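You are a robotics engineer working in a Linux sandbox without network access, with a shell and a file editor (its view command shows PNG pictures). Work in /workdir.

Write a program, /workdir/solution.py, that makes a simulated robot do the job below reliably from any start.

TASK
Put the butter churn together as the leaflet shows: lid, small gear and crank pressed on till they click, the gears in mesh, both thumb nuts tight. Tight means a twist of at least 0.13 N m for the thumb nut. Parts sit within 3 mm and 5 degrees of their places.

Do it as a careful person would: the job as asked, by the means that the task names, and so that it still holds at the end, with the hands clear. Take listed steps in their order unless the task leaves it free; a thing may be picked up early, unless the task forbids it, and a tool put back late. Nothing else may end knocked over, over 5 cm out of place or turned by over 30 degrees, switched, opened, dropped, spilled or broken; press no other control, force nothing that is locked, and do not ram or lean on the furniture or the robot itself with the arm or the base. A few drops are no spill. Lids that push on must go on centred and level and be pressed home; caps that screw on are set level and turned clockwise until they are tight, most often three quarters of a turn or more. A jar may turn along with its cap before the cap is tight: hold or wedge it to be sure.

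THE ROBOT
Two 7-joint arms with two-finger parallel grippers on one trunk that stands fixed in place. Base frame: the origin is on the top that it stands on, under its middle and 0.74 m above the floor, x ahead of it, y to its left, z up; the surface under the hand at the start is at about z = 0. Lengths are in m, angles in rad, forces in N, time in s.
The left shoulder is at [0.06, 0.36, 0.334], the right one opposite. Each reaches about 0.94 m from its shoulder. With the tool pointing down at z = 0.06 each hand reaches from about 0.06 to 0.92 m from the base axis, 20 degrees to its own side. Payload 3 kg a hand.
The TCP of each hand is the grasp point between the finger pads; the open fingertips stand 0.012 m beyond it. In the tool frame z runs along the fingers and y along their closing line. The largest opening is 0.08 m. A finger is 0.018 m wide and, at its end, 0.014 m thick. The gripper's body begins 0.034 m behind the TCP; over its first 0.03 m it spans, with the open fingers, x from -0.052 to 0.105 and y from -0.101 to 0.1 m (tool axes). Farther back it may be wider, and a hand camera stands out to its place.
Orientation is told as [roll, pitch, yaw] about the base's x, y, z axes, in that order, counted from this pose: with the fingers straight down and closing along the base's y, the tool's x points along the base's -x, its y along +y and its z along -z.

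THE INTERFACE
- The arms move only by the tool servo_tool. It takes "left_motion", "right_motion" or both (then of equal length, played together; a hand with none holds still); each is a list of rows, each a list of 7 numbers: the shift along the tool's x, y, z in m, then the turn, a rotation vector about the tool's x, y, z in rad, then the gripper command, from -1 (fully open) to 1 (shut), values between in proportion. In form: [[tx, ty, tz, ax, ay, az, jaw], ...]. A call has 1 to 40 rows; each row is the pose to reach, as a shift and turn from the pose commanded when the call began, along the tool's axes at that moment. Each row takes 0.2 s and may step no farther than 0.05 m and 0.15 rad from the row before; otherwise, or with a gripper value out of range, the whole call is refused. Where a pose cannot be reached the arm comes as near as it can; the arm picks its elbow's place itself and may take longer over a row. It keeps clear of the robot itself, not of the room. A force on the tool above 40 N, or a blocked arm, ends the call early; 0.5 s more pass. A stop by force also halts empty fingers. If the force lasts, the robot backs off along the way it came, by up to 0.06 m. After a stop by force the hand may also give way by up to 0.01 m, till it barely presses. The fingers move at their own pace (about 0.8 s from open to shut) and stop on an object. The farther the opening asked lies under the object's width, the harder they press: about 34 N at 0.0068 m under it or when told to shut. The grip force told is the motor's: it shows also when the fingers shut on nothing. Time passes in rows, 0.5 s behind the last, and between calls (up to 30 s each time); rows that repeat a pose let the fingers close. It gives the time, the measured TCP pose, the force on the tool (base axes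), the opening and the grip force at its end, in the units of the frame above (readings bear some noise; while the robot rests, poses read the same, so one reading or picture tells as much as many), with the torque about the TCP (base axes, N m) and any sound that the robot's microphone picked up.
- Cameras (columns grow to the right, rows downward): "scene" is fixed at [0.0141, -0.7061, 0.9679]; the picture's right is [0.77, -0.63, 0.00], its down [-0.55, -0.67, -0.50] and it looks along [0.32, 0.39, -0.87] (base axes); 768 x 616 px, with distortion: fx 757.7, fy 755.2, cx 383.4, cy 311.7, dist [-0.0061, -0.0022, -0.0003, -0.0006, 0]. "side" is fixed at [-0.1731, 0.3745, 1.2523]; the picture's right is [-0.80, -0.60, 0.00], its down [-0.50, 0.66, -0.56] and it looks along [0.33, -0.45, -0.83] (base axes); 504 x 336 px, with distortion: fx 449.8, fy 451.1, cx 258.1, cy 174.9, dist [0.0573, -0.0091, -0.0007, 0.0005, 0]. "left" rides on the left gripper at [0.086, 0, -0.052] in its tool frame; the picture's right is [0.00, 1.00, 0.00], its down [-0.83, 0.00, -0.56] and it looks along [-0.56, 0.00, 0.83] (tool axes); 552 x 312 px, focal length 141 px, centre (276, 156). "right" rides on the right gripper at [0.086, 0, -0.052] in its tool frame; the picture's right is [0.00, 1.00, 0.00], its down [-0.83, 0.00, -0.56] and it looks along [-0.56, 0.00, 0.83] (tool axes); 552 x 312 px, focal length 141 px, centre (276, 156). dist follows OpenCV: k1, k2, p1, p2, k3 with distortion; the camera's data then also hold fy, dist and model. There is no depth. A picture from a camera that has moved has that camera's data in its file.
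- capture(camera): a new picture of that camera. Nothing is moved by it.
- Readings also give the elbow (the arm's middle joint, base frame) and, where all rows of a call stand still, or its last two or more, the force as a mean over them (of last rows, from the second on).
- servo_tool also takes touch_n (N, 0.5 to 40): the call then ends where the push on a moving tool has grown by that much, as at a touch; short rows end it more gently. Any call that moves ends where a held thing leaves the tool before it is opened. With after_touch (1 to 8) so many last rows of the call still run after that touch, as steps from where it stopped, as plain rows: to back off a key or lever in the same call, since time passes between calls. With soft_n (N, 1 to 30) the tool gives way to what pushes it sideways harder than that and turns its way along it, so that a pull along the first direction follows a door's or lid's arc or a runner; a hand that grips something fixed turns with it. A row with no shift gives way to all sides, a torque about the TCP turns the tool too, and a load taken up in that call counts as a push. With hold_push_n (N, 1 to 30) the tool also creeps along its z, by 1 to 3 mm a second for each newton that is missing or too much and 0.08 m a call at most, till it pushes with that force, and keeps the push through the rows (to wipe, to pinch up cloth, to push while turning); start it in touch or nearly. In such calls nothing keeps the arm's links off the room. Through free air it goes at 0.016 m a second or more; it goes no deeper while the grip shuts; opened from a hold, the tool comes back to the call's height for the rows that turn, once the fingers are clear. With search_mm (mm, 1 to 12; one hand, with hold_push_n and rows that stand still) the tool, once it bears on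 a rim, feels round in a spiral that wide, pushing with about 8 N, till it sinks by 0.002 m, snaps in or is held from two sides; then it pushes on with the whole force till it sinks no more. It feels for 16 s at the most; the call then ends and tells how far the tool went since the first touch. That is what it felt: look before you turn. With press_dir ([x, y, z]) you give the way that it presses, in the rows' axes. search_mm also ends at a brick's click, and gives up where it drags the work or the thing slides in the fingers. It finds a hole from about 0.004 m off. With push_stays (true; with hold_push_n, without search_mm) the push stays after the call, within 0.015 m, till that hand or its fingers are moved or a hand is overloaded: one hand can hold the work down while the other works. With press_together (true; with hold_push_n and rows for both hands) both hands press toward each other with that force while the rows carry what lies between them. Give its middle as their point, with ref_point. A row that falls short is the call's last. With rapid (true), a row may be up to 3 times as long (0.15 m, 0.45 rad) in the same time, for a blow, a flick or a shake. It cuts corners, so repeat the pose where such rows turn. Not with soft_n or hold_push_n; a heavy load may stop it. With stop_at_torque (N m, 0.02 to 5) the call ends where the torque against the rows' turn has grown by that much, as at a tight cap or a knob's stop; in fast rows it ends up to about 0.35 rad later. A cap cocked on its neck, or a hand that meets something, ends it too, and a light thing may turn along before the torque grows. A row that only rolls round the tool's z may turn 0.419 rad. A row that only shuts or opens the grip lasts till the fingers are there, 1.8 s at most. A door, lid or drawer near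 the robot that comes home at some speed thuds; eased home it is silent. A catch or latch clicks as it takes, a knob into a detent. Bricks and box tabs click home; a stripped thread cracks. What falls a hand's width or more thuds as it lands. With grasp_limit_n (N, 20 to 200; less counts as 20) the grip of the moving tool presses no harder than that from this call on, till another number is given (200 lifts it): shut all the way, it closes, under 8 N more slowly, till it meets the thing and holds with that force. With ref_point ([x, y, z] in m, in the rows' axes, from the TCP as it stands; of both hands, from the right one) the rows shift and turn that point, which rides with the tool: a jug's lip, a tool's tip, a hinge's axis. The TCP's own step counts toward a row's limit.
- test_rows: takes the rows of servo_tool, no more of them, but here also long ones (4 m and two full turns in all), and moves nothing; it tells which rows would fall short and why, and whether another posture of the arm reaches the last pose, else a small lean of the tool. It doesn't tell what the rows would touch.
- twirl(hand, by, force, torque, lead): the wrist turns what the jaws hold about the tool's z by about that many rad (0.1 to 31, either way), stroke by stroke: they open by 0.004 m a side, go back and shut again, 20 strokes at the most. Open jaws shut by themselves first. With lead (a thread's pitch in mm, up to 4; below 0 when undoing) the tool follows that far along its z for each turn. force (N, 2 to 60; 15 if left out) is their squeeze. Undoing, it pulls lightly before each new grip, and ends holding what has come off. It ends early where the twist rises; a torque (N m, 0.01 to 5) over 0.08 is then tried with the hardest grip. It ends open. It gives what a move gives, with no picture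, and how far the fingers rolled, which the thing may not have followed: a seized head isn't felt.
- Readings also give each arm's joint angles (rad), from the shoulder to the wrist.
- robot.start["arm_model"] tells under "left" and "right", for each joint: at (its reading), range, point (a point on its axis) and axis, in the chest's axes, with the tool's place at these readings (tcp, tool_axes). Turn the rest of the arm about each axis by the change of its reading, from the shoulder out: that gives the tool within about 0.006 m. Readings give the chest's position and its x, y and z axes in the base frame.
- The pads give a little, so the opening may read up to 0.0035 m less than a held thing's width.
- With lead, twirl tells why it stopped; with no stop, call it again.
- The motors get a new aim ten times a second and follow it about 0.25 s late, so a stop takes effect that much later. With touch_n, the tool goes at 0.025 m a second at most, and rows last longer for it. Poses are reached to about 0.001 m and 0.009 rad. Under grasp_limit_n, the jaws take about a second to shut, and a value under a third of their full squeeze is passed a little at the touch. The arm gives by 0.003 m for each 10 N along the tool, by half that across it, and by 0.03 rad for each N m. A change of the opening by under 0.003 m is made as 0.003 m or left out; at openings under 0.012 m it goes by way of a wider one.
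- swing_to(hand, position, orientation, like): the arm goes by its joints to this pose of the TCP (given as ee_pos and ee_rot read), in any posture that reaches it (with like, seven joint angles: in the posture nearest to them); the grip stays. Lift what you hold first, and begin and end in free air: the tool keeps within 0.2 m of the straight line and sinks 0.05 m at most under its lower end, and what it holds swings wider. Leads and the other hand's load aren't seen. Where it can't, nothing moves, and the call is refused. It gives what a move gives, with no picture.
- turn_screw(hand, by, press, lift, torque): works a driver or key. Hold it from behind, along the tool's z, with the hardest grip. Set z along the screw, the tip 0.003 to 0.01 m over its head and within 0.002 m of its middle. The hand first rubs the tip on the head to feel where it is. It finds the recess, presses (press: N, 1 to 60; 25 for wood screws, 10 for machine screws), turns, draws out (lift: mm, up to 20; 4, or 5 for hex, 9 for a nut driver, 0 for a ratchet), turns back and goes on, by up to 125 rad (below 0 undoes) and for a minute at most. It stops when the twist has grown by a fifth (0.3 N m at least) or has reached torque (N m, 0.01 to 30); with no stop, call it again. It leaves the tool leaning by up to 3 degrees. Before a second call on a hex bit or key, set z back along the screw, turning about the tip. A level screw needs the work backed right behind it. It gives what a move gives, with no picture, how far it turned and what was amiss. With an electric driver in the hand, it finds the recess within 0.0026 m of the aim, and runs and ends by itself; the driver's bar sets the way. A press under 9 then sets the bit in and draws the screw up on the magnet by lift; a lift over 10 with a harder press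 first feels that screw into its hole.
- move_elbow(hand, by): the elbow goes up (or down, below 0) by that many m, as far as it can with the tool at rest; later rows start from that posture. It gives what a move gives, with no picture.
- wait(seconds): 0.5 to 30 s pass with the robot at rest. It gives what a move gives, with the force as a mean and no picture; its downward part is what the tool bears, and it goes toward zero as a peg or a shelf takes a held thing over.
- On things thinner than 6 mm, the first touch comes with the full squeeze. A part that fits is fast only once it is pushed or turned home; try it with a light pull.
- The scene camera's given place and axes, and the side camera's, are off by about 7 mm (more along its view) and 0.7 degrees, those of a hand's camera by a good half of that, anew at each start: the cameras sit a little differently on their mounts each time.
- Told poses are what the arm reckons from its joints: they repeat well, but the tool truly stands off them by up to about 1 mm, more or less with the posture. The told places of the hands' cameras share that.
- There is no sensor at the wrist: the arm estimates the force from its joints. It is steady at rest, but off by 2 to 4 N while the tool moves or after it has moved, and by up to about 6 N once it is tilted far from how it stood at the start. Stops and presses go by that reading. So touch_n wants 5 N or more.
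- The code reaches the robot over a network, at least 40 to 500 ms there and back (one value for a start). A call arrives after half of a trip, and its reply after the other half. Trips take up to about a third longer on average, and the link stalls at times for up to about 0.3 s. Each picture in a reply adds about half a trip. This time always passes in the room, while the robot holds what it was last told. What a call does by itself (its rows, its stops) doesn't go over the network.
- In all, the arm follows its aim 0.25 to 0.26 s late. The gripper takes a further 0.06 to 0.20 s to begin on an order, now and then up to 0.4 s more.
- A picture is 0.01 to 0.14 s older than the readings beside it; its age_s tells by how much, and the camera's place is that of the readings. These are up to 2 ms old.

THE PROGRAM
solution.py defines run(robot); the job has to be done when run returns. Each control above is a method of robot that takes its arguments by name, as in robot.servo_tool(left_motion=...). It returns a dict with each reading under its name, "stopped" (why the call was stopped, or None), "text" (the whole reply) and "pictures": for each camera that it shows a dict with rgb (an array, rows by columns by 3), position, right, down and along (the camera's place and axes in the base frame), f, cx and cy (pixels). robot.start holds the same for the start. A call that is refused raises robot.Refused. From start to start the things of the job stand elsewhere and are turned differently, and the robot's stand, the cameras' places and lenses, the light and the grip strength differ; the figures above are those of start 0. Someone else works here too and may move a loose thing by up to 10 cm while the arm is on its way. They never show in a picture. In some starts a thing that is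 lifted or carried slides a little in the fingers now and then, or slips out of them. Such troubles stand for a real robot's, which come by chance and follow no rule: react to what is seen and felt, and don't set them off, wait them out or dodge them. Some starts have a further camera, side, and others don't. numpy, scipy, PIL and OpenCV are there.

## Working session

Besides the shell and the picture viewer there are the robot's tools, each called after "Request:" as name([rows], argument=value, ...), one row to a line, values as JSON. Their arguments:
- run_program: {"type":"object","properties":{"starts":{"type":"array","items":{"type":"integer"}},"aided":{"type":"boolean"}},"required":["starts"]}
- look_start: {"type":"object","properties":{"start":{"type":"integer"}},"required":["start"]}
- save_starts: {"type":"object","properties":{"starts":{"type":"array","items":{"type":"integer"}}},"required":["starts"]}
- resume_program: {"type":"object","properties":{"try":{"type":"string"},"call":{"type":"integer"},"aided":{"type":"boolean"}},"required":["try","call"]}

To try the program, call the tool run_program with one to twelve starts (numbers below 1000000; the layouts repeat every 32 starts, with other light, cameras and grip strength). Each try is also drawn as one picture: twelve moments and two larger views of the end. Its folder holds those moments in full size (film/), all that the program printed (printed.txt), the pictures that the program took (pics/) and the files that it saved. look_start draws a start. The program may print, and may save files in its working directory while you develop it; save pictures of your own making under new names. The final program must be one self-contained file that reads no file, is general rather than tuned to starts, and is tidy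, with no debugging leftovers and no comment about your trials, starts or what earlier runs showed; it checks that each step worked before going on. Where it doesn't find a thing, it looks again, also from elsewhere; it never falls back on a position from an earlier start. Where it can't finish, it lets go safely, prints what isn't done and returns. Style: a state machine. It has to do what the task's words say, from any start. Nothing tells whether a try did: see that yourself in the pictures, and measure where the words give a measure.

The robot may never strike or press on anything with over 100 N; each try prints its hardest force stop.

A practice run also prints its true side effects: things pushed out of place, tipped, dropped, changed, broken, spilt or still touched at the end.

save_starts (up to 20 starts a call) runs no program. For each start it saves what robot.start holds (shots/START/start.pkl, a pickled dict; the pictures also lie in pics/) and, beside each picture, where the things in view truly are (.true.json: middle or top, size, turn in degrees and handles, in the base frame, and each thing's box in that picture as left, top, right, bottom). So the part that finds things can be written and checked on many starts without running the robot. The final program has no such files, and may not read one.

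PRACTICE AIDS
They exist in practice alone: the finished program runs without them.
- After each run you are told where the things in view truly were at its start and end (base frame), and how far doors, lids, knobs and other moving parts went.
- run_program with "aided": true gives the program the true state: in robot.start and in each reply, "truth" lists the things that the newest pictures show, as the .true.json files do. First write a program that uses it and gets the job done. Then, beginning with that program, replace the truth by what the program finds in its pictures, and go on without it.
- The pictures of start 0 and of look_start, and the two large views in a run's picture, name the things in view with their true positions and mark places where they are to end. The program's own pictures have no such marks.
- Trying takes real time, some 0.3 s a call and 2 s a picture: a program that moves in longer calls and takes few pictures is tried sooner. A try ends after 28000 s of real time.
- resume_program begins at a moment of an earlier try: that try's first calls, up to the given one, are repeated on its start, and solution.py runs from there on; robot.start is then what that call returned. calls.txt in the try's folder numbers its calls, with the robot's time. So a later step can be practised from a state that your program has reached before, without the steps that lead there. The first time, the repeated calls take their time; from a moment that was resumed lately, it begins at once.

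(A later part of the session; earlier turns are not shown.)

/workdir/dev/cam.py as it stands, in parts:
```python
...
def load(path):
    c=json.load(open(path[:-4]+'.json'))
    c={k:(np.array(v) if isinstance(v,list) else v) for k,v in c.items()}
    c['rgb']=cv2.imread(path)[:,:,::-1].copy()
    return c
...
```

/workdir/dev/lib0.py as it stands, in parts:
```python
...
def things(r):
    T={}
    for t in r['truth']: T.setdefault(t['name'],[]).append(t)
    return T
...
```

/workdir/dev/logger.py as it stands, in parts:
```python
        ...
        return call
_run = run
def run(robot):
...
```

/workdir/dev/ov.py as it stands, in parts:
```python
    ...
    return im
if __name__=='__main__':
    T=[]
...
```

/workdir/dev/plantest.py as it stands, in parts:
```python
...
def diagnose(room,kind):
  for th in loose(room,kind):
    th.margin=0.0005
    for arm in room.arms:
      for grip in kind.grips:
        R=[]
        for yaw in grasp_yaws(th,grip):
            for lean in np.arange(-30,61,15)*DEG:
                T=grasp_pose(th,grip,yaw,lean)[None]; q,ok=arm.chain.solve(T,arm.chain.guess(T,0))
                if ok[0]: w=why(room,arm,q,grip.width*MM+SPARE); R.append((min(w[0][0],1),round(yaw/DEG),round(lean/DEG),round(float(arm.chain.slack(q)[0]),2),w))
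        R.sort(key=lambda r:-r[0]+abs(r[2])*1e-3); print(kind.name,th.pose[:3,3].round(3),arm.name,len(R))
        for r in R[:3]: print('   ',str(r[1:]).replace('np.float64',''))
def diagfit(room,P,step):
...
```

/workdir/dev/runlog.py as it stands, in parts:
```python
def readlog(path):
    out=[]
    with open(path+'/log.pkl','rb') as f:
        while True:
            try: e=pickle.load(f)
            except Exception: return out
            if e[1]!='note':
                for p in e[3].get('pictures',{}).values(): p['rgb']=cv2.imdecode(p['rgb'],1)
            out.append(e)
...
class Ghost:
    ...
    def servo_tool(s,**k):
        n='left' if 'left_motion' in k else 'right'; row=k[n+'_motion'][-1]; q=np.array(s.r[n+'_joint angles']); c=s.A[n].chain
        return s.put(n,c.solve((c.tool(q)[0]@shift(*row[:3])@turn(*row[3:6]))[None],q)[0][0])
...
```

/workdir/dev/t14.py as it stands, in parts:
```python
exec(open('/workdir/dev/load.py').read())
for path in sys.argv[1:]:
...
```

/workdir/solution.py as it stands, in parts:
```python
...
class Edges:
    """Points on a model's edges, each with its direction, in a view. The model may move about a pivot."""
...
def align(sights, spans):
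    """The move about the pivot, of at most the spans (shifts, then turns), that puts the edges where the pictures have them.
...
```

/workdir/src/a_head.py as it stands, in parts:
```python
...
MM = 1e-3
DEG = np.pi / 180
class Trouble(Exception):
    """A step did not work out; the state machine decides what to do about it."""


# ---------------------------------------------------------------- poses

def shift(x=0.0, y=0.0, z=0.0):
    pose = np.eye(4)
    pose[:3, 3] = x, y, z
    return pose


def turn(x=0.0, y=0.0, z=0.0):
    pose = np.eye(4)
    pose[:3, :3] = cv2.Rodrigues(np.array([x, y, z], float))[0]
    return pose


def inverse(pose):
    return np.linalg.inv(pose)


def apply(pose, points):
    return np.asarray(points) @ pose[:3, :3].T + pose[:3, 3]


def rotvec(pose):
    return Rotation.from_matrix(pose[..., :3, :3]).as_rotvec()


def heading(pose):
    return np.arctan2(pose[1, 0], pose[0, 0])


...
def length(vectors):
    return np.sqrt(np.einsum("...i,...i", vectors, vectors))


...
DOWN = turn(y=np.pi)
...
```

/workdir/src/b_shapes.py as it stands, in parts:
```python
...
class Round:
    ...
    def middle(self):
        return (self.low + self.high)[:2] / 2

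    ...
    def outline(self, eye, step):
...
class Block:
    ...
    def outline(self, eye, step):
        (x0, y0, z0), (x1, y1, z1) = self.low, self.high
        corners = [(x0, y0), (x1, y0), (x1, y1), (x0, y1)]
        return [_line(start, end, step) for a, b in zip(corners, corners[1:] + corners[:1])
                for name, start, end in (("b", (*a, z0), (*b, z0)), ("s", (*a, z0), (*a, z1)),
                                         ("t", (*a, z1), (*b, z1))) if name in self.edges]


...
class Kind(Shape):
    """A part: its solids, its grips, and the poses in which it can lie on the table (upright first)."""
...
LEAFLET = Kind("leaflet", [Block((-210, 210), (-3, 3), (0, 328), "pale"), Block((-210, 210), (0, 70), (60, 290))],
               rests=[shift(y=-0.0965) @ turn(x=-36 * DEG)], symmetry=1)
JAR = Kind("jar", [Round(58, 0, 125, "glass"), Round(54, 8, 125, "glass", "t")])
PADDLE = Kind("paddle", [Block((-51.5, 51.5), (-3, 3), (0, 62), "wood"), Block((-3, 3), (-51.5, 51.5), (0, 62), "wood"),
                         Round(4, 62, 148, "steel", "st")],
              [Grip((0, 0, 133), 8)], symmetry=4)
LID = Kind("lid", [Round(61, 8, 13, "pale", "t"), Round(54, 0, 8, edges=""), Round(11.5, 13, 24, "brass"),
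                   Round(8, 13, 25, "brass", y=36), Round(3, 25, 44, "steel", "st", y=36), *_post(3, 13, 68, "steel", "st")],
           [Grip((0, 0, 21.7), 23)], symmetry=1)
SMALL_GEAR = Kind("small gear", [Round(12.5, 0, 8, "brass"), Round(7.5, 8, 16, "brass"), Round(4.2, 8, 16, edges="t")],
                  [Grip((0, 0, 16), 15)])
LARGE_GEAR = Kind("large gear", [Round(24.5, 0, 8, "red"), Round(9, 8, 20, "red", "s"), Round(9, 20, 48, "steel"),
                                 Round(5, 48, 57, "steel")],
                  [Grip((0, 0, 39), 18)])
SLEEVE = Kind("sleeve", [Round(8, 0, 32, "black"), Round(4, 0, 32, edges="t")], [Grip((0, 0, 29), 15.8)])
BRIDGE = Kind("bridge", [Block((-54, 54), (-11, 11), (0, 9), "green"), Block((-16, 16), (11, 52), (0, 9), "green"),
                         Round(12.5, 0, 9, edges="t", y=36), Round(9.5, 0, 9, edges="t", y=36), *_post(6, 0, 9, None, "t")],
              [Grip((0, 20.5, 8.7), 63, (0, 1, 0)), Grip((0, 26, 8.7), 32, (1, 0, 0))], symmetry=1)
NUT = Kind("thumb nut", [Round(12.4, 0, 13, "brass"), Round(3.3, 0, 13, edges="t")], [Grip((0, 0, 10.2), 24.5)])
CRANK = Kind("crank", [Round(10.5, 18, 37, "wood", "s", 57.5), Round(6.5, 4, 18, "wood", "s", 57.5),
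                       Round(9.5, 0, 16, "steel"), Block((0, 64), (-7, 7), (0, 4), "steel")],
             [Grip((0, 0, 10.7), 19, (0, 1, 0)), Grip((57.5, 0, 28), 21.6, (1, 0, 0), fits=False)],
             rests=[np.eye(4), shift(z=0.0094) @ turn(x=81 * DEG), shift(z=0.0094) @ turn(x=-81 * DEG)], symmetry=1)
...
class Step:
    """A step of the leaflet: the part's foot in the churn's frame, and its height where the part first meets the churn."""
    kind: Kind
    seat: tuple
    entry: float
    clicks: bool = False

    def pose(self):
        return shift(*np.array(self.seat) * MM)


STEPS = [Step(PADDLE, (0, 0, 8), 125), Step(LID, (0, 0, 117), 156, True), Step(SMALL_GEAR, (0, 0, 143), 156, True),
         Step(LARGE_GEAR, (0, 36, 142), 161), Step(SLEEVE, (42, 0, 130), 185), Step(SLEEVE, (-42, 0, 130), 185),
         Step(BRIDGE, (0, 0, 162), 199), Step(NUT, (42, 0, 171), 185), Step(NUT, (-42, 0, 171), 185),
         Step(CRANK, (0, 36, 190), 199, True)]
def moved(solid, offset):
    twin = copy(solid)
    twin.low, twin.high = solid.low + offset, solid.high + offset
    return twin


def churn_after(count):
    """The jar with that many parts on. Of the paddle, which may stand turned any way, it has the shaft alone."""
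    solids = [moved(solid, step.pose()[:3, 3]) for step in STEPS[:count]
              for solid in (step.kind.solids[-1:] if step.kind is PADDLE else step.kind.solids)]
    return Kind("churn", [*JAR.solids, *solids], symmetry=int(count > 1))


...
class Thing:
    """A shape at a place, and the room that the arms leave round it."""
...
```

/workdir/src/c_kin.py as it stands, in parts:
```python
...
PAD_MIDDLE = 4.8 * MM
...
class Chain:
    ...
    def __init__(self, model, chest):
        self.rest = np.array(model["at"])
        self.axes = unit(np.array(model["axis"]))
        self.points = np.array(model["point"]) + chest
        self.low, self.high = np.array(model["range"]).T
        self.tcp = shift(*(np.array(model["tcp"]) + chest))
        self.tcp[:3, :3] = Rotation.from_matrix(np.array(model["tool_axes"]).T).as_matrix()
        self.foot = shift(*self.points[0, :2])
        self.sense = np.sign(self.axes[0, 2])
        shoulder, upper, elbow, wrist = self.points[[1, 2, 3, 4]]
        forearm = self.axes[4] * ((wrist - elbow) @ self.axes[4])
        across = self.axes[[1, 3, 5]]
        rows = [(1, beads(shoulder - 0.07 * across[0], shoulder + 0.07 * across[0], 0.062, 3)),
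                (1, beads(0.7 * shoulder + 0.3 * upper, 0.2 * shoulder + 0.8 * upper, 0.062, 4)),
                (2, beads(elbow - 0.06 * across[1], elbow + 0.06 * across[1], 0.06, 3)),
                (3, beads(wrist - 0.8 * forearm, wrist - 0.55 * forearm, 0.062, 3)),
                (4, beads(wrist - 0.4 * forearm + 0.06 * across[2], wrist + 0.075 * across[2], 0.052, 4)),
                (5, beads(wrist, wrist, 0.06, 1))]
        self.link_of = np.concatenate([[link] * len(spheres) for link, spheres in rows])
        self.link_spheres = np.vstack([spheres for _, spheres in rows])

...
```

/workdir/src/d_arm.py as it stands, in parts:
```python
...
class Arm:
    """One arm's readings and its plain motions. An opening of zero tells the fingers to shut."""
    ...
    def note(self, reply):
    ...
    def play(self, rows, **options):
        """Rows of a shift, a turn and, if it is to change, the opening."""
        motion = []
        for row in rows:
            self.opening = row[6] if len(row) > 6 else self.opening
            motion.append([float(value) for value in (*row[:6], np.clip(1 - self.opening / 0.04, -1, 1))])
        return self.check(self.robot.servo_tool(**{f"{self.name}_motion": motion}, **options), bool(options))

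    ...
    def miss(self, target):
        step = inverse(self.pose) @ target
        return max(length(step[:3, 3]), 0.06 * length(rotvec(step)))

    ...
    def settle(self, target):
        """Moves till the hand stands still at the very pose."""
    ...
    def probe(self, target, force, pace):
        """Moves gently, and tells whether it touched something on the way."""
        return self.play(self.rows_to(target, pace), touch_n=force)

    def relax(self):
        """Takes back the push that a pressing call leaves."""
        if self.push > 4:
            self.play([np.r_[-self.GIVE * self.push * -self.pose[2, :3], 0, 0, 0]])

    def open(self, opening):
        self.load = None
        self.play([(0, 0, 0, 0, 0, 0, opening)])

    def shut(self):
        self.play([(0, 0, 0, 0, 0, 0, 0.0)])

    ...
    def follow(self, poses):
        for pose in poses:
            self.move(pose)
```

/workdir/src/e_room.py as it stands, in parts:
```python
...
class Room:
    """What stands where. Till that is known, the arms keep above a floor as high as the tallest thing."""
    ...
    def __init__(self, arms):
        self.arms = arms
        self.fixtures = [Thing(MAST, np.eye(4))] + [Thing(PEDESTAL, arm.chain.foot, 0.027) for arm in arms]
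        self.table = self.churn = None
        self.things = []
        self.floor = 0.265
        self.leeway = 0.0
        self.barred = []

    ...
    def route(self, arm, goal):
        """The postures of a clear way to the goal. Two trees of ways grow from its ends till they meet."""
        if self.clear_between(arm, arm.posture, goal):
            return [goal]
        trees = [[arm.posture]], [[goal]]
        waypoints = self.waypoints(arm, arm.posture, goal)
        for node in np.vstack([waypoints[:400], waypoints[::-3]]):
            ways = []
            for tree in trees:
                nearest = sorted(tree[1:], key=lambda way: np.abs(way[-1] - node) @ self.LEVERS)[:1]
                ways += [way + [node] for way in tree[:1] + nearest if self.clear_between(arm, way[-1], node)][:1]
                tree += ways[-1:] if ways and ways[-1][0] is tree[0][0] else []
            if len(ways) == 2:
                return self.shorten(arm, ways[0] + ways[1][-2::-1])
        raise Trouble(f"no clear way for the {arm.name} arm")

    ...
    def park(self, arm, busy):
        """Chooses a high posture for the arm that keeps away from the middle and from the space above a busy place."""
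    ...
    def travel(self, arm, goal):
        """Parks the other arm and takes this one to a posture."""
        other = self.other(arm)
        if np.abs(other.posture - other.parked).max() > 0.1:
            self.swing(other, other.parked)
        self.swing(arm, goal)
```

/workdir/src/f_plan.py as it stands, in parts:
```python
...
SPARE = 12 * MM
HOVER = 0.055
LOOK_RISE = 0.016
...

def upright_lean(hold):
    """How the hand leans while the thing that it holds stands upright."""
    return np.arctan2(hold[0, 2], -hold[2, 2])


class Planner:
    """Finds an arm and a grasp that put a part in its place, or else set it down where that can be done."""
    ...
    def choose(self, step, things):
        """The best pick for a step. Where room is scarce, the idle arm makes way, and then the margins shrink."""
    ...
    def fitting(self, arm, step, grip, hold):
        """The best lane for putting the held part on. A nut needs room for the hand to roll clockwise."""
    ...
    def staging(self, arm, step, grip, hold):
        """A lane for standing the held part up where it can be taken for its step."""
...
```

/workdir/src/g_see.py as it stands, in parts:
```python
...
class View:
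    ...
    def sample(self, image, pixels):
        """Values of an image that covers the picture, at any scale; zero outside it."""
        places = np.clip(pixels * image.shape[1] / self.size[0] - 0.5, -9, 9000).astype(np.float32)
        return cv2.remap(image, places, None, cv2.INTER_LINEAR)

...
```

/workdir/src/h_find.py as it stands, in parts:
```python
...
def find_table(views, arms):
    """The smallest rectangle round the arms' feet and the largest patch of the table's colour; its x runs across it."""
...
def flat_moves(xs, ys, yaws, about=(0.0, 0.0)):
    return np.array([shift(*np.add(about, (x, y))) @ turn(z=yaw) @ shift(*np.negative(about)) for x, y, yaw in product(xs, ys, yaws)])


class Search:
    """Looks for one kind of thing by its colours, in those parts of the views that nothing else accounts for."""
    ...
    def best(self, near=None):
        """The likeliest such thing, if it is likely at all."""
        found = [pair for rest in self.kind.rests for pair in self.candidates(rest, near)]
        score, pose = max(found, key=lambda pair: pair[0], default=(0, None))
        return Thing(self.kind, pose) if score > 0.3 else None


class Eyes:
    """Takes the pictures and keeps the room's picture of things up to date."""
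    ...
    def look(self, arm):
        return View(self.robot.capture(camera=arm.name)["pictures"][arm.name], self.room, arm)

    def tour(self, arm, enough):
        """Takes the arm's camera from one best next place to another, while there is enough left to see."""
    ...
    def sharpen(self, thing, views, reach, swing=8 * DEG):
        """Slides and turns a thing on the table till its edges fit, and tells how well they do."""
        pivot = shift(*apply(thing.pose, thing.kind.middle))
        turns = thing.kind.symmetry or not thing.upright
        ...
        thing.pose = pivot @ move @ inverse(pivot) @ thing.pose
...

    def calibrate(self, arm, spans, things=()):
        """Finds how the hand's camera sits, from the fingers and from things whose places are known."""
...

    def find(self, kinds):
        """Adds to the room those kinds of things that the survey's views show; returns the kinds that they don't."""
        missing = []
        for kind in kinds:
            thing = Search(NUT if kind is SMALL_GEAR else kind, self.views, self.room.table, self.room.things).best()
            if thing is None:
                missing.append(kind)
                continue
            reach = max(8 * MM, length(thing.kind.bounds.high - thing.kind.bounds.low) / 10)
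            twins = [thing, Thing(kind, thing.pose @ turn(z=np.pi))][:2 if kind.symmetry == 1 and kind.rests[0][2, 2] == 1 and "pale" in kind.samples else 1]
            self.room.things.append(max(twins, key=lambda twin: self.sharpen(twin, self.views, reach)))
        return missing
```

```bash
cd /workdir && export OMP_NUM_THREADS=1 && python - <<'E'
s=open('src/h_find.py').read()
a=s.index('    def find(self, kinds):')
s=s[:a]+'''    def find(self, kinds):
        """Fills the room with those kinds of things that the survey's views show; returns the kinds that they don't."""
        room, missing = self.room, []
        room.things = []
        for kind in kinds:
            thing = Search(NUT if kind is SMALL_GEAR else kind, self.views, room.table, room.things).best()
            if thing is None:
                missing.append(kind)
                continue
            self.polish(thing, self.views)
            room.things.append(thing)
        brass = [thing for thing in room.things if thing.kind is NUT]
        if brass and SMALL_GEAR in kinds:
            max(brass, key=lambda thing: self.gear_like(thing, self.views)).kind = SMALL_GEAR
        return missing

    def polish(self, thing, views):
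        """Fits the edges of a thing that was found by its colours. A lid looks much the same when turned half round."""
        reach = max(8 * MM, length(thing.kind.bounds.high - thing.kind.bounds.low) / 10)
        fits = []
        for pose in [thing.pose] + [thing.pose @ turn(z=np.pi)] * ("pale" in thing.kind.samples and thing.upright):
            thing.pose = pose
            fits.append((self.sharpen(thing, views, reach), thing.pose))
        score, thing.pose = max(fits, key=lambda fit: fit[0])
        return score

    def gear_like(self, thing, views):
        """By how much a brass part's edges are more like the small gear's than a thumb nut's."""
        kind, pose, scores = thing.kind, thing.pose, []
        for thing.kind in (SMALL_GEAR, NUT):
            scores.append(self.sharpen(thing, views, 4 * MM))
            thing.pose = pose
        thing.kind = kind
        return scores[0] - scores[1]

    def survey(self, kinds):
        """Looks the table over, more closely if something is missing, and returns the kinds that stay missing."""
        room = self.room
        room.things, room.floor, self.views = [], LEAFLET_HEIGHT, []
        for enough in (0.04, 0.015):
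            for arm in room.arms[::-1]:
                self.tour(arm, enough)
                self.calibrate(arm, [0.011] * 3 + [0] * 3)
            missing = self.find(kinds)
            if not missing:
                break
        for _ in range(2):
            for arm in room.arms[::-1]:
                self.calibrate(arm, [0.002] * 3 + [0.012] * 3, room.things)
            for thing in room.things:
                self.sharpen(thing, self.views, 4 * MM, 3 * DEG)
        room.floor = 0.0
        return missing

    def search(self, thing, view):
        return Search(thing.kind, [view], self.room.table, [other for other in self.room.things if other is not thing])

    def locate(self, thing, view):
        """Fits a thing where it was or, if that fits better, where its colours show now. Tells how far it has moved."""
        before = thing.pose
        fits = [(self.sharpen(thing, [view], 8 * MM) + 0.15, thing.pose)]
        found = self.search(thing, view).best(before[:3, 3])
        if found and length(found.pose[:3, 3] - thing.pose[:3, 3]) > 6 * MM:
            thing.pose = found.pose
            fits.append((self.polish(thing, [view]), thing.pose))
        score, thing.pose = max(fits, key=lambda fit: fit[0])
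        DEBUG("locate", thing.kind.name, [round(f[0], 2) for f in fits], thing.pose, view)
        if score < 0.5:
            raise Trouble(f"the {thing.kind.name} is not to be seen where it was")
        return length(apply(thing.pose, thing.kind.middle) - apply(before, thing.kind.middle))

    def review(self, arm, target):
        """Looks whether the target and the things round it are still in their places, and follows those that are not."""
        view = self.look(arm)
        if arm.load:
            self.measure_hold(arm, view)
        moves = [self.locate(target, view)] if target else []
        for thing in self.room.things:
            if thing is not target and thing.kind is not LEAFLET:
                likeness, seen = self.search(thing, view).likeness(thing.pose, flat_moves(*[(0, -4 * MM, 4 * MM)] * 2, [0]))
                if seen[0] > 0.6 and likeness.max() < -0.1:
                    DEBUG("gone", thing.kind.name, round(likeness.max(), 2))
                    moves.append(self.locate(thing, view))
        return max(moves, default=0) < 8 * MM

    def measure_hold(self, arm, view):
        """Finds how the part sits in the fingers. Its height and tilt stay as they were unless it has clearly slid."""
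        thing, pivot = view.load[0], view.tool @ shift(z=PAD_MIDDLE)
        sights = [Edges(view, outline(view, thing), pivot)]
        roll = 5 * DEG * bool(thing.kind.symmetry or not thing.upright)
        (move, score), (slid, better) = (align(sights, [6 * MM, 1.5 * MM, rise, 0, tilt, roll])
                                         for rise, tilt in ((0, 0), (8 * MM, 15 * DEG)))
        DEBUG("hold", round(score, 2), round(better, 2), (move[:3, 3] / MM).round(1), (slid[:3, 3] / MM).round(1), (rotvec(slid) / DEG).round())
        if max(score, better) < 0.5:
            raise Trouble(f"the {thing.kind.name} does not show in the fingers as it should")
        thing.pose = pivot @ (slid if better > score + 0.15 else move) @ inverse(pivot) @ thing.pose
        arm.hold = inverse(view.tool) @ thing.pose

    def height_of(self, part, view):
        """How high above its place on the churn a part shows, or None if it doesn't show there."""
        move, score = align(self.sights(part, [view], part.pose), [MM, MM, 0.02, 0, 0, 8 * DEG * bool(part.kind.symmetry)])
        DEBUG("height", round(score, 2), (move[:3, 3] / MM).round(1))
        return move[2, 3] if score > 0.5 else None
'''
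open('src/h_find.py','w').write(s)
s=open('src/e_room.py').read()
s=s.replace("self.floor = 0.265","self.floor = LEAFLET_HEIGHT").replace('raise Trouble(f"no clear way','raise Blocked(f"no clear way')
open('src/e_room.py','w').write(s)
s=open('src/a_head.py').read()
s=s.replace('''about it."""

''','''about it."""


class Blocked(Trouble):
    """There is no clear way to where an arm was to go; it has not set out."""

''',1)
open('src/a_head.py','w').write(s)
s=open('src/b_shapes.py').read()
s=s.replace('''JAR = Kind(''','''LEAFLET_HEIGHT = 0.265
JAR = Kind(''',1)
s=s.replace('''    return Kind("churn", [*JAR.solids, *solids], symmetry=int(count > 1))''','''    return Kind("churn", [*solids[1:], *JAR.solids, *solids[:1]], symmetry=int(count > 1))''')
s=s.replace('''    entry: float
    clicks: bool = False
''','''    entry: float
    clicks: bool = False
    thread: float = 0.0
''').replace("Step(NUT, (42, 0, 171), 185), Step(NUT, (-42, 0, 171), 185),","Step(NUT, (42, 0, 171), 185, thread=6), Step(NUT, (-42, 0, 171), 185, thread=6),")
open('src/b_shapes.py','w').write(s)
E
cat > src/i_job.py <<'E'


# ---------------------------------------------------------------- the job

class State(Enum):
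    START = auto()
    SURVEY = auto()
    PLAN = auto()
    PICK = auto()
    STAGE = auto()
    AIM = auto()
    SEAT = auto()
    PRESS = auto()
    TIGHTEN = auto()
    CHECK = auto()
    REGRIP = auto()
    RECOVER = auto()
    FINISH = auto()
    END = auto()


class Job:
    """The state machine. Each state is the method of its name, which returns the next state."""

    MOST_TROUBLES = 12
    MOST_STATES = 400
    TIGHT = 0.16
    PITCH = 1 * MM / (2 * np.pi)

    def __init__(self, robot):
        self.room = Room([Arm(robot, name) for name in ("left", "right")])
        self.eyes = Eyes(robot, self.room)
        self.planner = Planner(self.room)
        self.done = self.troubles = 0
        self.choice = self.lane = self.part = None
        self.fast = False

    def run(self):
        state = State.START
        for count in range(self.MOST_STATES):
            DEBUG("state", state.name, self.done)
            try:
                state = getattr(self, state.name.lower())()
            except Blocked as trouble:
                DEBUG("blocked", str(trouble))
                state = {State.PICK: State.PLAN, State.AIM: State.AIM, State.STAGE: State.STAGE}.get(state, State.FINISH)
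            except Trouble as trouble:
                print(f"{state.name.lower()}: {trouble}")
                self.troubles += 1
                state = State.END if state is State.FINISH else State.RECOVER
            if state is State.END:
                break
        left = [step.kind.name for step in STEPS[self.done:]]
        print("Not done: " + ", ".join(left) if left else "The butter churn is put together.")

    @property
    def step(self):
        return STEPS[self.done]

    @property
    def arm(self):
        return self.lane.arm

    def loose(self, kind):
        return [thing for thing in self.room.things if thing.kind is kind]

    def reach(self, lane):
        """Goes to the top of a lane. One that could not be reached is not chosen again."""
        self.room.barred.append(lane)
        self.room.travel(lane.arm, lane.posture)
        self.lane = lane
        lane.arm.move(lane.top)
        self.room.barred.pop()

    def rise(self):
        """Goes straight up to the height of the lane's top."""
        self.arm.move(shift(z=max(self.lane.top[2, 3] - self.arm.pose[2, 3], 0)) @ self.arm.pose)

    def seat_for(self, pose):
        """The step's place on the churn; a part that may be turned any way stays turned as it is."""
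        seat = self.room.churn.pose @ self.step.pose()
        return seat if self.step.kind is BRIDGE else shift(*seat[:3, 3]) @ turn(z=heading(pose))

    def goal(self, rise=0.0):
        """The tool's pose with the held part that high above its place."""
        return shift(z=rise) @ self.seat_for(self.arm.pose @ self.arm.hold) @ inverse(self.arm.hold)

    def height(self):
        """How high the held part is above its place."""
        return (self.arm.pose @ self.arm.hold)[2, 3] - self.step.seat[2] * MM

    def let_go(self):
        self.part = Thing(self.arm.load.kind, self.arm.pose @ self.arm.hold)
        self.arm.relax()
        self.arm.open(self.arm.grip.width * MM + SPARE)

    def take(self, thing, grip, pose):
        """Comes down to a thing and shuts the fingers, which draw it to their middle."""
        arm = self.arm
        arm.settle(shift(z=0.025) @ pose)
        if arm.probe(pose, 9, 4 * MM) and arm.miss(pose) > 2.5 * MM:
            raise Trouble(f"the fingers met something beside the {thing.kind.name}")
        arm.shut()
        hold = inverse(arm.pose) @ thing.pose
        arm.hold, arm.grip = shift(y=-apply(hold, np.array(grip.point) * MM)[1]) @ hold, grip
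        DEBUG("take", round(arm.gap / MM, 1), (arm.hold[:3, 3] / MM).round(1))
        if abs(arm.gap - grip.width * MM) > 3 * MM:
            raise Trouble(f"the fingers did not close on the {thing.kind.name}")
        arm.load = thing

    # ------------------------------------------------------------ states

    def start(self):
        room = self.room
        room.table = find_table(self.eyes.first, room.arms)
        for arm in room.arms:
            if arm.pose[2, 3] < 0.33:
                arm.move(shift(z=0.34 - arm.pose[2, 3]) @ arm.pose)
            arm.parked = arm.posture
        for arm in room.arms[::-1]:
            room.park(arm, room.table.pose[:3, 3])
        return State.SURVEY

    def survey(self):
        churn, wanted = churn_after(self.done), [step.kind for step in STEPS[self.done:]]
        order = [PADDLE, LID, churn, LARGE_GEAR, BRIDGE, CRANK, SLEEVE, NUT, SMALL_GEAR]
        missing = self.eyes.survey([LEAFLET] + sorted(wanted + [churn], key=order.index))
        DEBUG("survey", [kind.name for kind in missing], [(t.kind.name, t.pose) for t in self.room.things])
        if LEAFLET in missing or churn in missing:
            raise Trouble("the jar or the leaflet was not found")
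        self.room.churn = self.loose(churn)[0]
        self.room.churn.margin = 2 * MM
        return State.REGRIP if self.part and self.step.kind in missing else State.PLAN

    def plan(self):
        if self.done == len(STEPS):
            return State.FINISH
        if not self.loose(self.step.kind):
            raise Trouble(f"the {self.step.kind.name} was not found")
        self.choice = self.planner.choose(self.step, self.loose(self.step.kind))
        self.part, self.fast = None, False
        return State.PICK

    def pick(self):
        thing, grip, lane = self.choice.thing, self.choice.grip, self.choice.lane
        lane.arm.open(grip.width * MM + SPARE)
        self.reach(lane)
        planned = thing.pose
        if not self.eyes.review(self.arm, thing):
            return State.PLAN
        self.arm.move(shift(z=HOVER) @ follow(lane.pose, grip, planned, thing.pose))
        view = self.eyes.look(self.arm)
        if self.eyes.locate(thing, view) > 8 * MM:
            self.rise()
            return State.PLAN
        if thing.kind in (NUT, SMALL_GEAR):
            DEBUG("gearlike", thing.kind.name, round(self.eyes.gear_like(thing, [view]), 2))
        self.take(thing, grip, follow(lane.pose, grip, planned, thing.pose))
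        self.choice.lane.pose = self.arm.pose
        self.room.things.remove(thing)
        self.rise()
        return State.AIM if self.choice.direct else State.STAGE

    def stage(self):
        """Stands the held part up where it can be taken for its step."""
        arm = self.arm
        self.eyes.measure_hold(arm, self.eyes.look(arm))
        lane = self.planner.staging(arm, self.step, arm.grip, arm.hold)
        if lane is None:
            raise Trouble(f"there is no place to stand the {self.step.kind.name}")
        self.reach(lane)
        if not self.eyes.review(arm, None):
            return State.STAGE
        self.set_down(lane.pose)
        thing = self.part
        thing.pose, self.part = shift(*thing.pose[:2, 3]) @ turn(z=heading(thing.pose)), None
        self.room.things.append(thing)
        self.rise()
        self.eyes.locate(thing, self.eyes.look(arm))
        return State.PLAN

    def set_down(self, pose):
        self.arm.move(shift(z=0.025) @ pose)
        if not self.arm.probe(shift(z=-0.012) @ pose, 6, 2 * MM):
            raise Trouble("the table was not felt under the part")
        self.let_go()

    def aim(self):
        """Brings the held part over its place, by looking at both in the same picture."""
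        arm, step, churn = self.arm, self.step, self.room.churn
        lane = self.planner.fitting(arm, step, arm.grip, arm.hold)
        if lane is None:
            return State.STAGE
        self.reach(lane)
        if not self.eyes.review(arm, churn):
            return State.AIM
        rise = (step.entry - step.seat[2]) * MM + LOOK_RISE
        for _ in range(3):
            arm.settle(self.goal(rise))
            view = self.eyes.look(arm)
            self.eyes.measure_hold(arm, view)
            if self.eyes.locate(churn, view) > 8 * MM:
                self.rise()
                return State.AIM
            DEBUG("aim", ((self.goal(rise) - arm.pose)[:3, 3] / MM).round(1))
            if arm.miss(self.goal(rise)) < 1.5 * MM:
                arm.settle(self.goal(rise - 0.01))
                return State.SEAT
        raise Trouble(f"the {step.kind.name} does not stay put in the fingers")

    def seat(self):
        """Lowers the part. Where it catches on the way, the hand feels round for the hole, or rocks it into mesh."""
        arm, step = self.arm, self.step
        rock = [(0, 0, 0, 0, 0, angle) for angle in 0.05 * np.r_[1:4, 4:-4:-1, -4:1]]
        for attempt in range(4):
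            touched = arm.probe(shift(z=-self.height() - 5 * MM) @ arm.pose, 10, 2.5 * MM)
            DEBUG("seat", step.kind.name, touched, round(self.height() / MM, 1), round(arm.push))
            if self.height() < (step.thread + 3.5) * MM:
                return State.PRESS if step.clicks else State.TIGHTEN if step.thread else State.CHECK
            if step.kind is LARGE_GEAR and self.height() < 12 * MM:
                arm.play(rock, hold_push_n=6)
            else:
                arm.play([np.zeros(6)] * 3, hold_push_n=6, search_mm=4)
            arm.relax()
        raise Trouble(f"the {step.kind.name} does not go on")

    def press(self):
        arm = self.arm
        for force in (24, 33, 38):
            arm.relax()
            arm.probe(shift(z=-0.02) @ arm.pose, force, MM)
            DEBUG("press", round(self.height() / MM, 1), round(arm.push), arm.sounds)
            self.fast = "snap" in arm.sounds
            if self.fast:
                return State.CHECK
        raise Trouble(f"the {self.step.kind.name} did not click")

    def tighten(self):
        """Turns the nut stroke by stroke, pressing the jar to the table, till it takes a firm twist."""
        arm, sweep = self.arm, min(self.lane.sweep, 4.9)
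        self.let_go()
        start = shift(*self.part.pose[:2, 3], arm.pose[2, 3]) @ turn(z=heading(arm.pose @ DOWN)) @ DOWN
        home, turned = arm.posture[6], 0.0
        while turned < 2 * self.step.thread * MM / self.PITCH:
            arm.roll(home - arm.posture[6])
            arm.settle(shift(z=-self.PITCH * min(turned, self.step.thread * MM / self.PITCH)) @ start)
            firm = self.fast
            if firm:
                twists = []
                arm.play([(0, 0, 0, 0, 0, 0, 0.0), (0, 0, 7 * MM, 0, 0, 0)])
                rest = arm.twist
                for _ in range(8):
                    arm.play([(0, 0, 0, 0, 0, 0.07)])
                    twists.append(arm.twist)
                DEBUG("firm", rest, np.round(twists, 2), round(arm.push))
                tight, self.fast = np.mean(twists[3:]) > self.TIGHT, False
            else:
                rolls = np.linspace(0, sweep, int(sweep / 0.3) + 2)
                self.fast = arm.play([(0, 0, 0, 0, 0, 0, 0.0)] + [(0, 0, 5 * MM, 0, 0, roll) for roll in rolls], stop_at_torque=self.TIGHT)
                tight = False
            turned += abs(arm.posture[6] - home)
            DEBUG("stroke", round(turned, 1), self.fast, round(arm.twist, 2), round(arm.push), round(arm.gap / MM, 1))
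            if abs(arm.gap - arm.grip.width * MM) > 3 * MM:
                raise Trouble("the thumb nut is not between the fingers")
            arm.relax()
            arm.open(arm.grip.width * MM + SPARE)
            if tight:
                self.fast = True
                return State.CHECK
        raise Trouble("the thumb nut does not get tight")

    def check(self):
        """Lets go, and looks whether the part sits in its place."""
        arm, step, churn = self.arm, self.step, self.room.churn
        if arm.load:
            self.let_go()
        arm.move(shift(z=0.04) @ arm.pose)
        view = self.eyes.look(arm)
        if step.kind is LID:
            churn.pose = shift(*churn.pose[:3, 3]) @ turn(z=heading(self.part.pose))
        before, churn.kind = churn.kind, churn_after(self.done + (step.kind is not CRANK))
        self.eyes.sharpen(churn, [view], 6 * MM)
        churn.kind, self.part.pose = before, self.seat_for(self.part.pose)
        height = self.eyes.height_of(self.part, view)
        self.rise()
        if height is None:
            raise Trouble(f"the {step.kind.name} does not show in its place")
        if abs(height) > 2.8 * MM:
            raise Trouble(f"the {step.kind.name} sits {height / MM:.0f} mm too high")
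        self.done, self.part = self.done + 1, None
        churn.kind = churn_after(self.done)
        return State.PLAN

    def regrip(self):
        return State.FINISH

    def recover(self):
        """Puts back what a hand still holds and clears the table for a new survey."""
        if self.lane:
            arm = self.arm
            if arm.gap < 3 * MM:
                arm.load = None
            if arm.load:
                arm.grip = replace(arm.grip, width=arm.gap / MM)
                self.rise()
                self.reach(self.choice.lane)
                self.set_down(self.choice.lane.pose)
            arm.open(arm.gap + SPARE)
            self.rise()
        return State.SURVEY if self.troubles < self.MOST_TROUBLES else State.FINISH

    def finish(self):
        for arm in self.room.arms:
            self.room.swing(arm, arm.parked)
        return State.END


def run(robot):
    Job(robot).run()
E
python - <<'E'
s=open('/workdir/src/f_plan.py').read()
s=s.replace('''def upright_lean(hold):''','''def follow(pose, grip, before, after):
    """A planned grasp, carried along with a small move of its thing."""
    point = np.array(grip.point) * MM
    swing = heading(after @ inverse(before)) if grip.across or abs(after[2, 2]) < 0.9 else 0.0
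    return shift(*apply(after, point)) @ turn(z=swing) @ shift(*-apply(before, point)) @ pose


def upright_lean(hold):''')
open('/workdir/src/f_plan.py','w').write(s)
s=open('/workdir/src/d_arm.py').read()
s=s.replace('''    def relax(self):''','''    def roll(self, angle):
        """Turns the last joint by that much."""
        if abs(angle) > 0.1:
            turns = np.linspace(0, angle * self.chain.roll_sense, int(abs(angle) / 0.41) + 2)[1:]
            self.play([(0, 0, 0, 0, 0, each) for each in turns])

    def relax(self):''')
open('/workdir/src/d_arm.py','w').write(s)
s=open('/workdir/src/c_kin.py').read()
s=s.replace("        shoulder, upper, elbow, wrist =","        self.roll_sense = np.sign(self.axes[6] @ self.tcp[:3, 2])\n        shoulder, upper, elbow, wrist =")
open('/workdir/src/c_kin.py','w').write(s)
s=open('/workdir/src/i_job.py').read()
s=s.replace("        arm.load = thing\n","        arm.load, arm.sounds = thing, \"\"\n")
open('/workdir/src/i_job.py','w').write(s)
s=open('/workdir/dev/logger.py').read()
s=s.replace("_run = run",'''def DEBUG(*what):
    LOG.note(round(LOG.t), *[w for w in what if not isinstance(w, View)])
_run = run''')
open('/workdir/dev/logger.py','w').write(s)
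s=open('/workdir/dev/load.py').read()
s=s.replace("[a-h]_*","[a-i]_*")+"def DEBUG(*w): pass\n"
open('/workdir/dev/load.py','w').write(s)
E
cat > dev/mk.sh <<'E'
cd /workdir; cat src/[a-i]_*.py dev/logger.py > solution.py; python -m pyflakes solution.py 2>/dev/null || python -c "import ast;ast.parse(open('solution.py').read())"
E
bash dev/mk.sh; grep -n "heard" runs/01[0-6]_start28/printed.txt | head -5; grep -rn "snap" runs/007_start28/* runs/008_start28/* 2>/dev/null | head -3 | cut -c1-300
```

```text
runs/014_start28/printed.txt:81:push 20 {}: t=348.6 p=[239.    6.6 214.6] rpy=[ -0.1  -0.1 -99.7] F=[-1.5  2.2 18.5] M=[0.03 0.13 0.11] gap=0.0158 gf=44.4 heard: pop | stops so far: 1, the hardest at 40 N
runs/008_start28/printed.txt:14:push 20 {}: t=43.7 p=[236.6  -5.5 143.6] rpy=[  0.   -0.4 -68.8] F=[-3.2 10.  18.9] M=[0.27 0.02 0.05] gap=0.0227 gf=44.7 heard: snap
runs/008_start28/printed.txt:27:push 20 {}: t=67.5 p=[236.5  -6.  154.6] rpy=[ -0.1   0.1 -68.7] F=[-3.1  4.8 18.5] M=[ 0.02  0.   -0.01] gap=0.0263 gf=43.8 heard: snap | stops so far: 1, the hardest at 40 N
```

```bash
cd /workdir && grep -n "heard" dev/*.py | head -3 | cut -c1-220; cat > dev/show.py <<'E'
import sys,pickle,numpy as np
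np.set_printoptions(precision=1,suppress=True,linewidth=200)
def entries(path):
    with open(path+'/log.pkl','rb') as f:
        while True:
            try: yield pickle.load(f)
            except Exception: return
def fmt(w):
    if isinstance(w,np.ndarray) and w.shape==(4,4): return str((w[:3,3]*1e3).round(1))
    if isinstance(w,list) and w and isinstance(w[0],tuple): return ''
    if isinstance(w,np.ndarray): return np.array2string(w,precision=2)
    return str(w).replace('np.float64','').replace('np.float32','')
if __name__=='__main__':
    path=sys.argv[1]; keys=sys.argv[2].split(',') if len(sys.argv)>2 and sys.argv[2] else None; lo=int(sys.argv[3]) if len(sys.argv)>3 else 0; hi=int(sys.argv[4]) if len(sys.argv)>4 else 1e9
    line=''
    for n,name,kw,r in entries(path):
        if not lo<=n<=hi: continue
        if name=='note':
            if r[1]=='state':
                if r[2] in('PLAN','RECOVER','SURVEY'): print(line); line=''
                line+=f' <{r[2]}{r[3] if r[2]=="PLAN" else ""} c{n} t{r[0]}>'
            elif keys is None or r[1] in keys: line+=' '+' '.join(map(fmt,r[1:]))+';'
        elif keys and 'calls' in keys and name!='capture':
            s='left' if 'left_motion' in kw or kw.get('hand')=='left' else 'right'
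            line+=f"\n  {n} {name[:5]} {s[0]} {len(kw.get(s+'_motion',[]))} { {k:v for k,v in kw.items() if k not in ('left_motion','right_motion','hand','position','orientation','like')} } p={np.array(r[s+'_ee_pos'])*1e3} r={np.degrees(r[s+'_ee_rot'])} F={np.array(r[s+'_wrist_force'])} Mz={r[s+'_moment'][2]:.2f} g={r[s+'_finger_gap']*1e3:.1f} {(r['stopped'] or '')[:50]}"
    print(line)
E
```

```text
(no output)
```

Request:
run_program(starts=[60,37,51], aided=true)

```text
start 60: the program ran to its end; ended at 63 s after 37 calls; force stops 0; side effects: none; picture: runs/020_start60/film.png
truly, at the start (base frame, m): butter churn jar middle [0.237, -0.006, 0.063], turned -173.0 degrees; maple paddle middle [0.312, 0.494, 0.074], turned 115.0 degrees; large gear middle [0.494, 0.283, 0.029], turned 149.0 degrees; gear bridge middle [0.21, -0.154, 0.005], turned -66.0 degrees; black sleeve middle [0.488, 0.05, 0.016], turned -161.0 degrees; black sleeve middle [0.102, 0.024, 0.016], turned -124.0 degrees; butter churn lid middle [0.406, -0.167, 0.034], turned -61.0 degrees; small gear middle [0.379, 0.205, 0.008], turned 114.0 degrees; thumb nut middle [0.298, -0.294, 0.007], turned 51.0 degrees; thumb nut middle [0.23, -0.285, 0.007], turned 145.0 degrees; butter churn crank middle [0.376, 0.013, 0.012], turned 56.0 degrees; butter churn leaflet middle [0.643, -0.007, 0.133], turned -89.0 degrees
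truly, at the end (base frame, m): butter churn jar middle [0.237, -0.006, 0.063], turned -173.0 degrees; maple paddle middle [0.312, 0.494, 0.074], turned 115.0 degrees; large gear middle [0.494, 0.283, 0.029], turned 149.0 degrees; gear bridge middle [0.21, -0.154, 0.005], turned -66.0 degrees; black sleeve middle [0.488, 0.05, 0.016], turned -161.0 degrees; black sleeve middle [0.102, 0.024, 0.016], turned -124.0 degrees; butter churn lid middle [0.406, -0.167, 0.034], turned -61.0 degrees; small gear middle [0.379, 0.205, 0.008], turned 114.0 degrees; thumb nut middle [0.298, -0.294, 0.007], turned 51.0 degrees; thumb nut middle [0.23, -0.285, 0.007], turned 145.0 degrees; butter churn crank middle [0.376, 0.013, 0.012], turned 56.0 degrees; butter churn leaflet middle [0.643, -0.007, 0.133], turned -89.0 degrees
st):
  File "solution.py", line 1691, in run
    try: _run(LOG)
         ~~~~^^^^^
  File "solution.py", line 1666, in run
    Job(robot).run()
    ~~~~~~~~~~~~~~^^
  File "solution.py", line 1390, in run
    state = getattr(self, state.name.lower())()
  File "solution.py", line 1474, in survey
    missing = self.eyes.survey([LEAFLET] + sorted(wanted + [churn], key=order.index))
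  File "solution.py", line 1288, in survey
    missing = self.find(kinds)
  File "solution.py", line 1254, in find
    self.polish(thing, self.views)
    ~~~~~~~~~~~^^^^^^^^^^^^^^^^^^^
  File "solution.py", line 1265, in polish
    for pose in [thing.pose] + [thing.pose @ turn(z=np.pi)] * ("pale" in thing.kind.samples and thing.upright):
                               ~~~~~~~~~~~~~~~~~~~~~~~~~~~~~^~~~~~~~~~~~~~~~~~~~~~~~~~~~~~~~~~~~~~~~~~~~~~~~~~
TypeError: can't multiply sequence by non-int of type 'numpy.bool'

[calls 37 sim 62 real 111 cpu 5]

start 37: the program ran to its end; ended at 43 s after 29 calls; force stops 0; side effects: none; picture: runs/020_start37/film.png
truly, at the start (base frame, m): butter churn jar middle [0.407, 0.064, 0.063], turned -89.0 degrees; maple paddle middle [0.569, 0.386, 0.074], turned 27.0 degrees; large gear middle [0.215, -0.001, 0.029], turned -126.0 degrees; gear bridge middle [0.334, -0.079, 0.005], turned -99.0 degrees; black sleeve middle [0.508, 0.196, 0.016], turned 23.0 degrees; black sleeve middle [0.349, 0.488, 0.016], turned 116.0 degrees; butter churn lid middle [0.46, -0.142, 0.034], turned 82.0 degrees; small gear middle [0.246, 0.066, 0.008], turned -179.0 degrees; thumb nut middle [0.503, 0.024, 0.007], turned -111.0 degrees; thumb nut middle [0.453, -0.242, 0.007], turned 11.0 degrees; butter churn crank middle [0.298, -0.214, 0.012], turned 24.0 degrees; butter churn leaflet middle [0.668, 0.061, 0.133], turned -91.0 degrees
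truly, at the end (base frame, m): butter churn jar middle [0.407, 0.064, 0.063], turned -89.0 degrees; maple paddle middle [0.569, 0.386, 0.074], turned 27.0 degrees; large gear middle [0.215, -0.001, 0.029], turned -126.0 degrees; gear bridge middle [0.334, -0.079, 0.005], turned -99.0 degrees; black sleeve middle [0.508, 0.196, 0.016], turned 23.0 degrees; black sleeve middle [0.349, 0.488, 0.016], turned 116.0 degrees; butter churn lid middle [0.46, -0.142, 0.034], turned 82.0 degrees; small gear middle [0.246, 0.066, 0.008], turned -179.0 degrees; thumb nut middle [0.503, 0.024, 0.007], turned -111.0 degrees; thumb nut middle [0.453, -0.242, 0.007], turned 11.0 degrees; butter churn crank middle [0.298, -0.214, 0.012], turned 24.0 degrees
st):
  File "solution.py", line 1691, in run
    try: _run(LOG)
         ~~~~^^^^^
  File "solution.py", line 1666, in run
    Job(robot).run()
    ~~~~~~~~~~~~~~^^
  File "solution.py", line 1390, in run
    state = getattr(self, state.name.lower())()
  File "solution.py", line 1474, in survey
    missing = self.eyes.survey([LEAFLET] + sorted(wanted + [churn], key=order.index))
  File "solution.py", line 1288, in survey
    missing = self.find(kinds)
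  File "solution.py", line 1254, in find
    self.polish(thing, self.views)
    ~~~~~~~~~~~^^^^^^^^^^^^^^^^^^^
  File "solution.py", line 1265, in polish
    for pose in [thing.pose] + [thing.pose @ turn(z=np.pi)] * ("pale" in thing.kind.samples and thing.upright):
                               ~~~~~~~~~~~~~~~~~~~~~~~~~~~~~^~~~~~~~~~~~~~~~~~~~~~~~~~~~~~~~~~~~~~~~~~~~~~~~~~
TypeError: can't multiply sequence by non-int of type 'numpy.bool'

[calls 29 sim 42 real 77 cpu 4]

start 51: the program ran to its end; ended at 43 s after 27 calls; force stops 0; side effects: none; picture: runs/020_start51/film.png
truly, at the start (base frame, m): butter churn jar middle [0.414, 0.015, 0.063], turned 6.0 degrees; maple paddle middle [0.265, 0.018, 0.074], turned -176.0 degrees; large gear middle [0.331, 0.407, 0.029], turned -98.0 degrees; gear bridge middle [0.223, -0.169, 0.005], turned -80.0 degrees; black sleeve middle [0.131, 0.18, 0.016], turned -42.0 degrees; black sleeve middle [0.46, 0.117, 0.016], turned -52.0 degrees; butter churn lid middle [0.385, -0.208, 0.034], turned -85.0 degrees; small gear middle [0.356, 0.198, 0.008], turned -58.0 degrees; thumb nut middle [0.332, -0.375, 0.007], turned 32.0 degrees; thumb nut middle [0.116, -0.217, 0.007], turned 53.0 degrees; butter churn crank middle [0.427, -0.362, 0.012], turned -42.0 degrees; butter churn leaflet middle [0.613, -0.022, 0.133], turned -88.0 degrees
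truly, at the end (base frame, m): butter churn jar middle [0.414, 0.015, 0.063], turned 6.0 degrees; maple paddle middle [0.265, 0.018, 0.074], turned -176.0 degrees; large gear middle [0.331, 0.407, 0.029], turned -98.0 degrees; gear bridge middle [0.223, -0.169, 0.005], turned -80.0 degrees; black sleeve middle [0.131, 0.18, 0.016], turned -42.0 degrees; black sleeve middle [0.46, 0.117, 0.016], turned -52.0 degrees; butter churn lid middle [0.385, -0.208, 0.034], turned -85.0 degrees; small gear middle [0.356, 0.198, 0.008], turned -58.0 degrees; thumb nut middle [0.332, -0.375, 0.007], turned 32.0 degrees; thumb nut middle [0.116, -0.217, 0.007], turned 53.0 degrees; butter churn crank middle [0.427, -0.362, 0.012], turned -42.0 degrees; butter churn leaflet middle [0.613, -0.022, 0.133], turned -88.0 degrees
st):
  File "solution.py", line 1691, in run
    try: _run(LOG)
         ~~~~^^^^^
  File "solution.py", line 1666, in run
    Job(robot).run()
    ~~~~~~~~~~~~~~^^
  File "solution.py", line 1390, in run
    state = getattr(self, state.name.lower())()
  File "solution.py", line 1474, in survey
    missing = self.eyes.survey([LEAFLET] + sorted(wanted + [churn], key=order.index))
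  File "solution.py", line 1288, in survey
    missing = self.find(kinds)
  File "solution.py", line 1254, in find
    self.polish(thing, self.views)
    ~~~~~~~~~~~^^^^^^^^^^^^^^^^^^^
  File "solution.py", line 1265, in polish
    for pose in [thing.pose] + [thing.pose @ turn(z=np.pi)] * ("pale" in thing.kind.samples and thing.upright):
                               ~~~~~~~~~~~~~~~~~~~~~~~~~~~~~^~~~~~~~~~~~~~~~~~~~~~~~~~~~~~~~~~~~~~~~~~~~~~~~~~
TypeError: can't multiply sequence by non-int of type 'numpy.bool'

[calls 27 sim 43 real 77 cpu 4]
```

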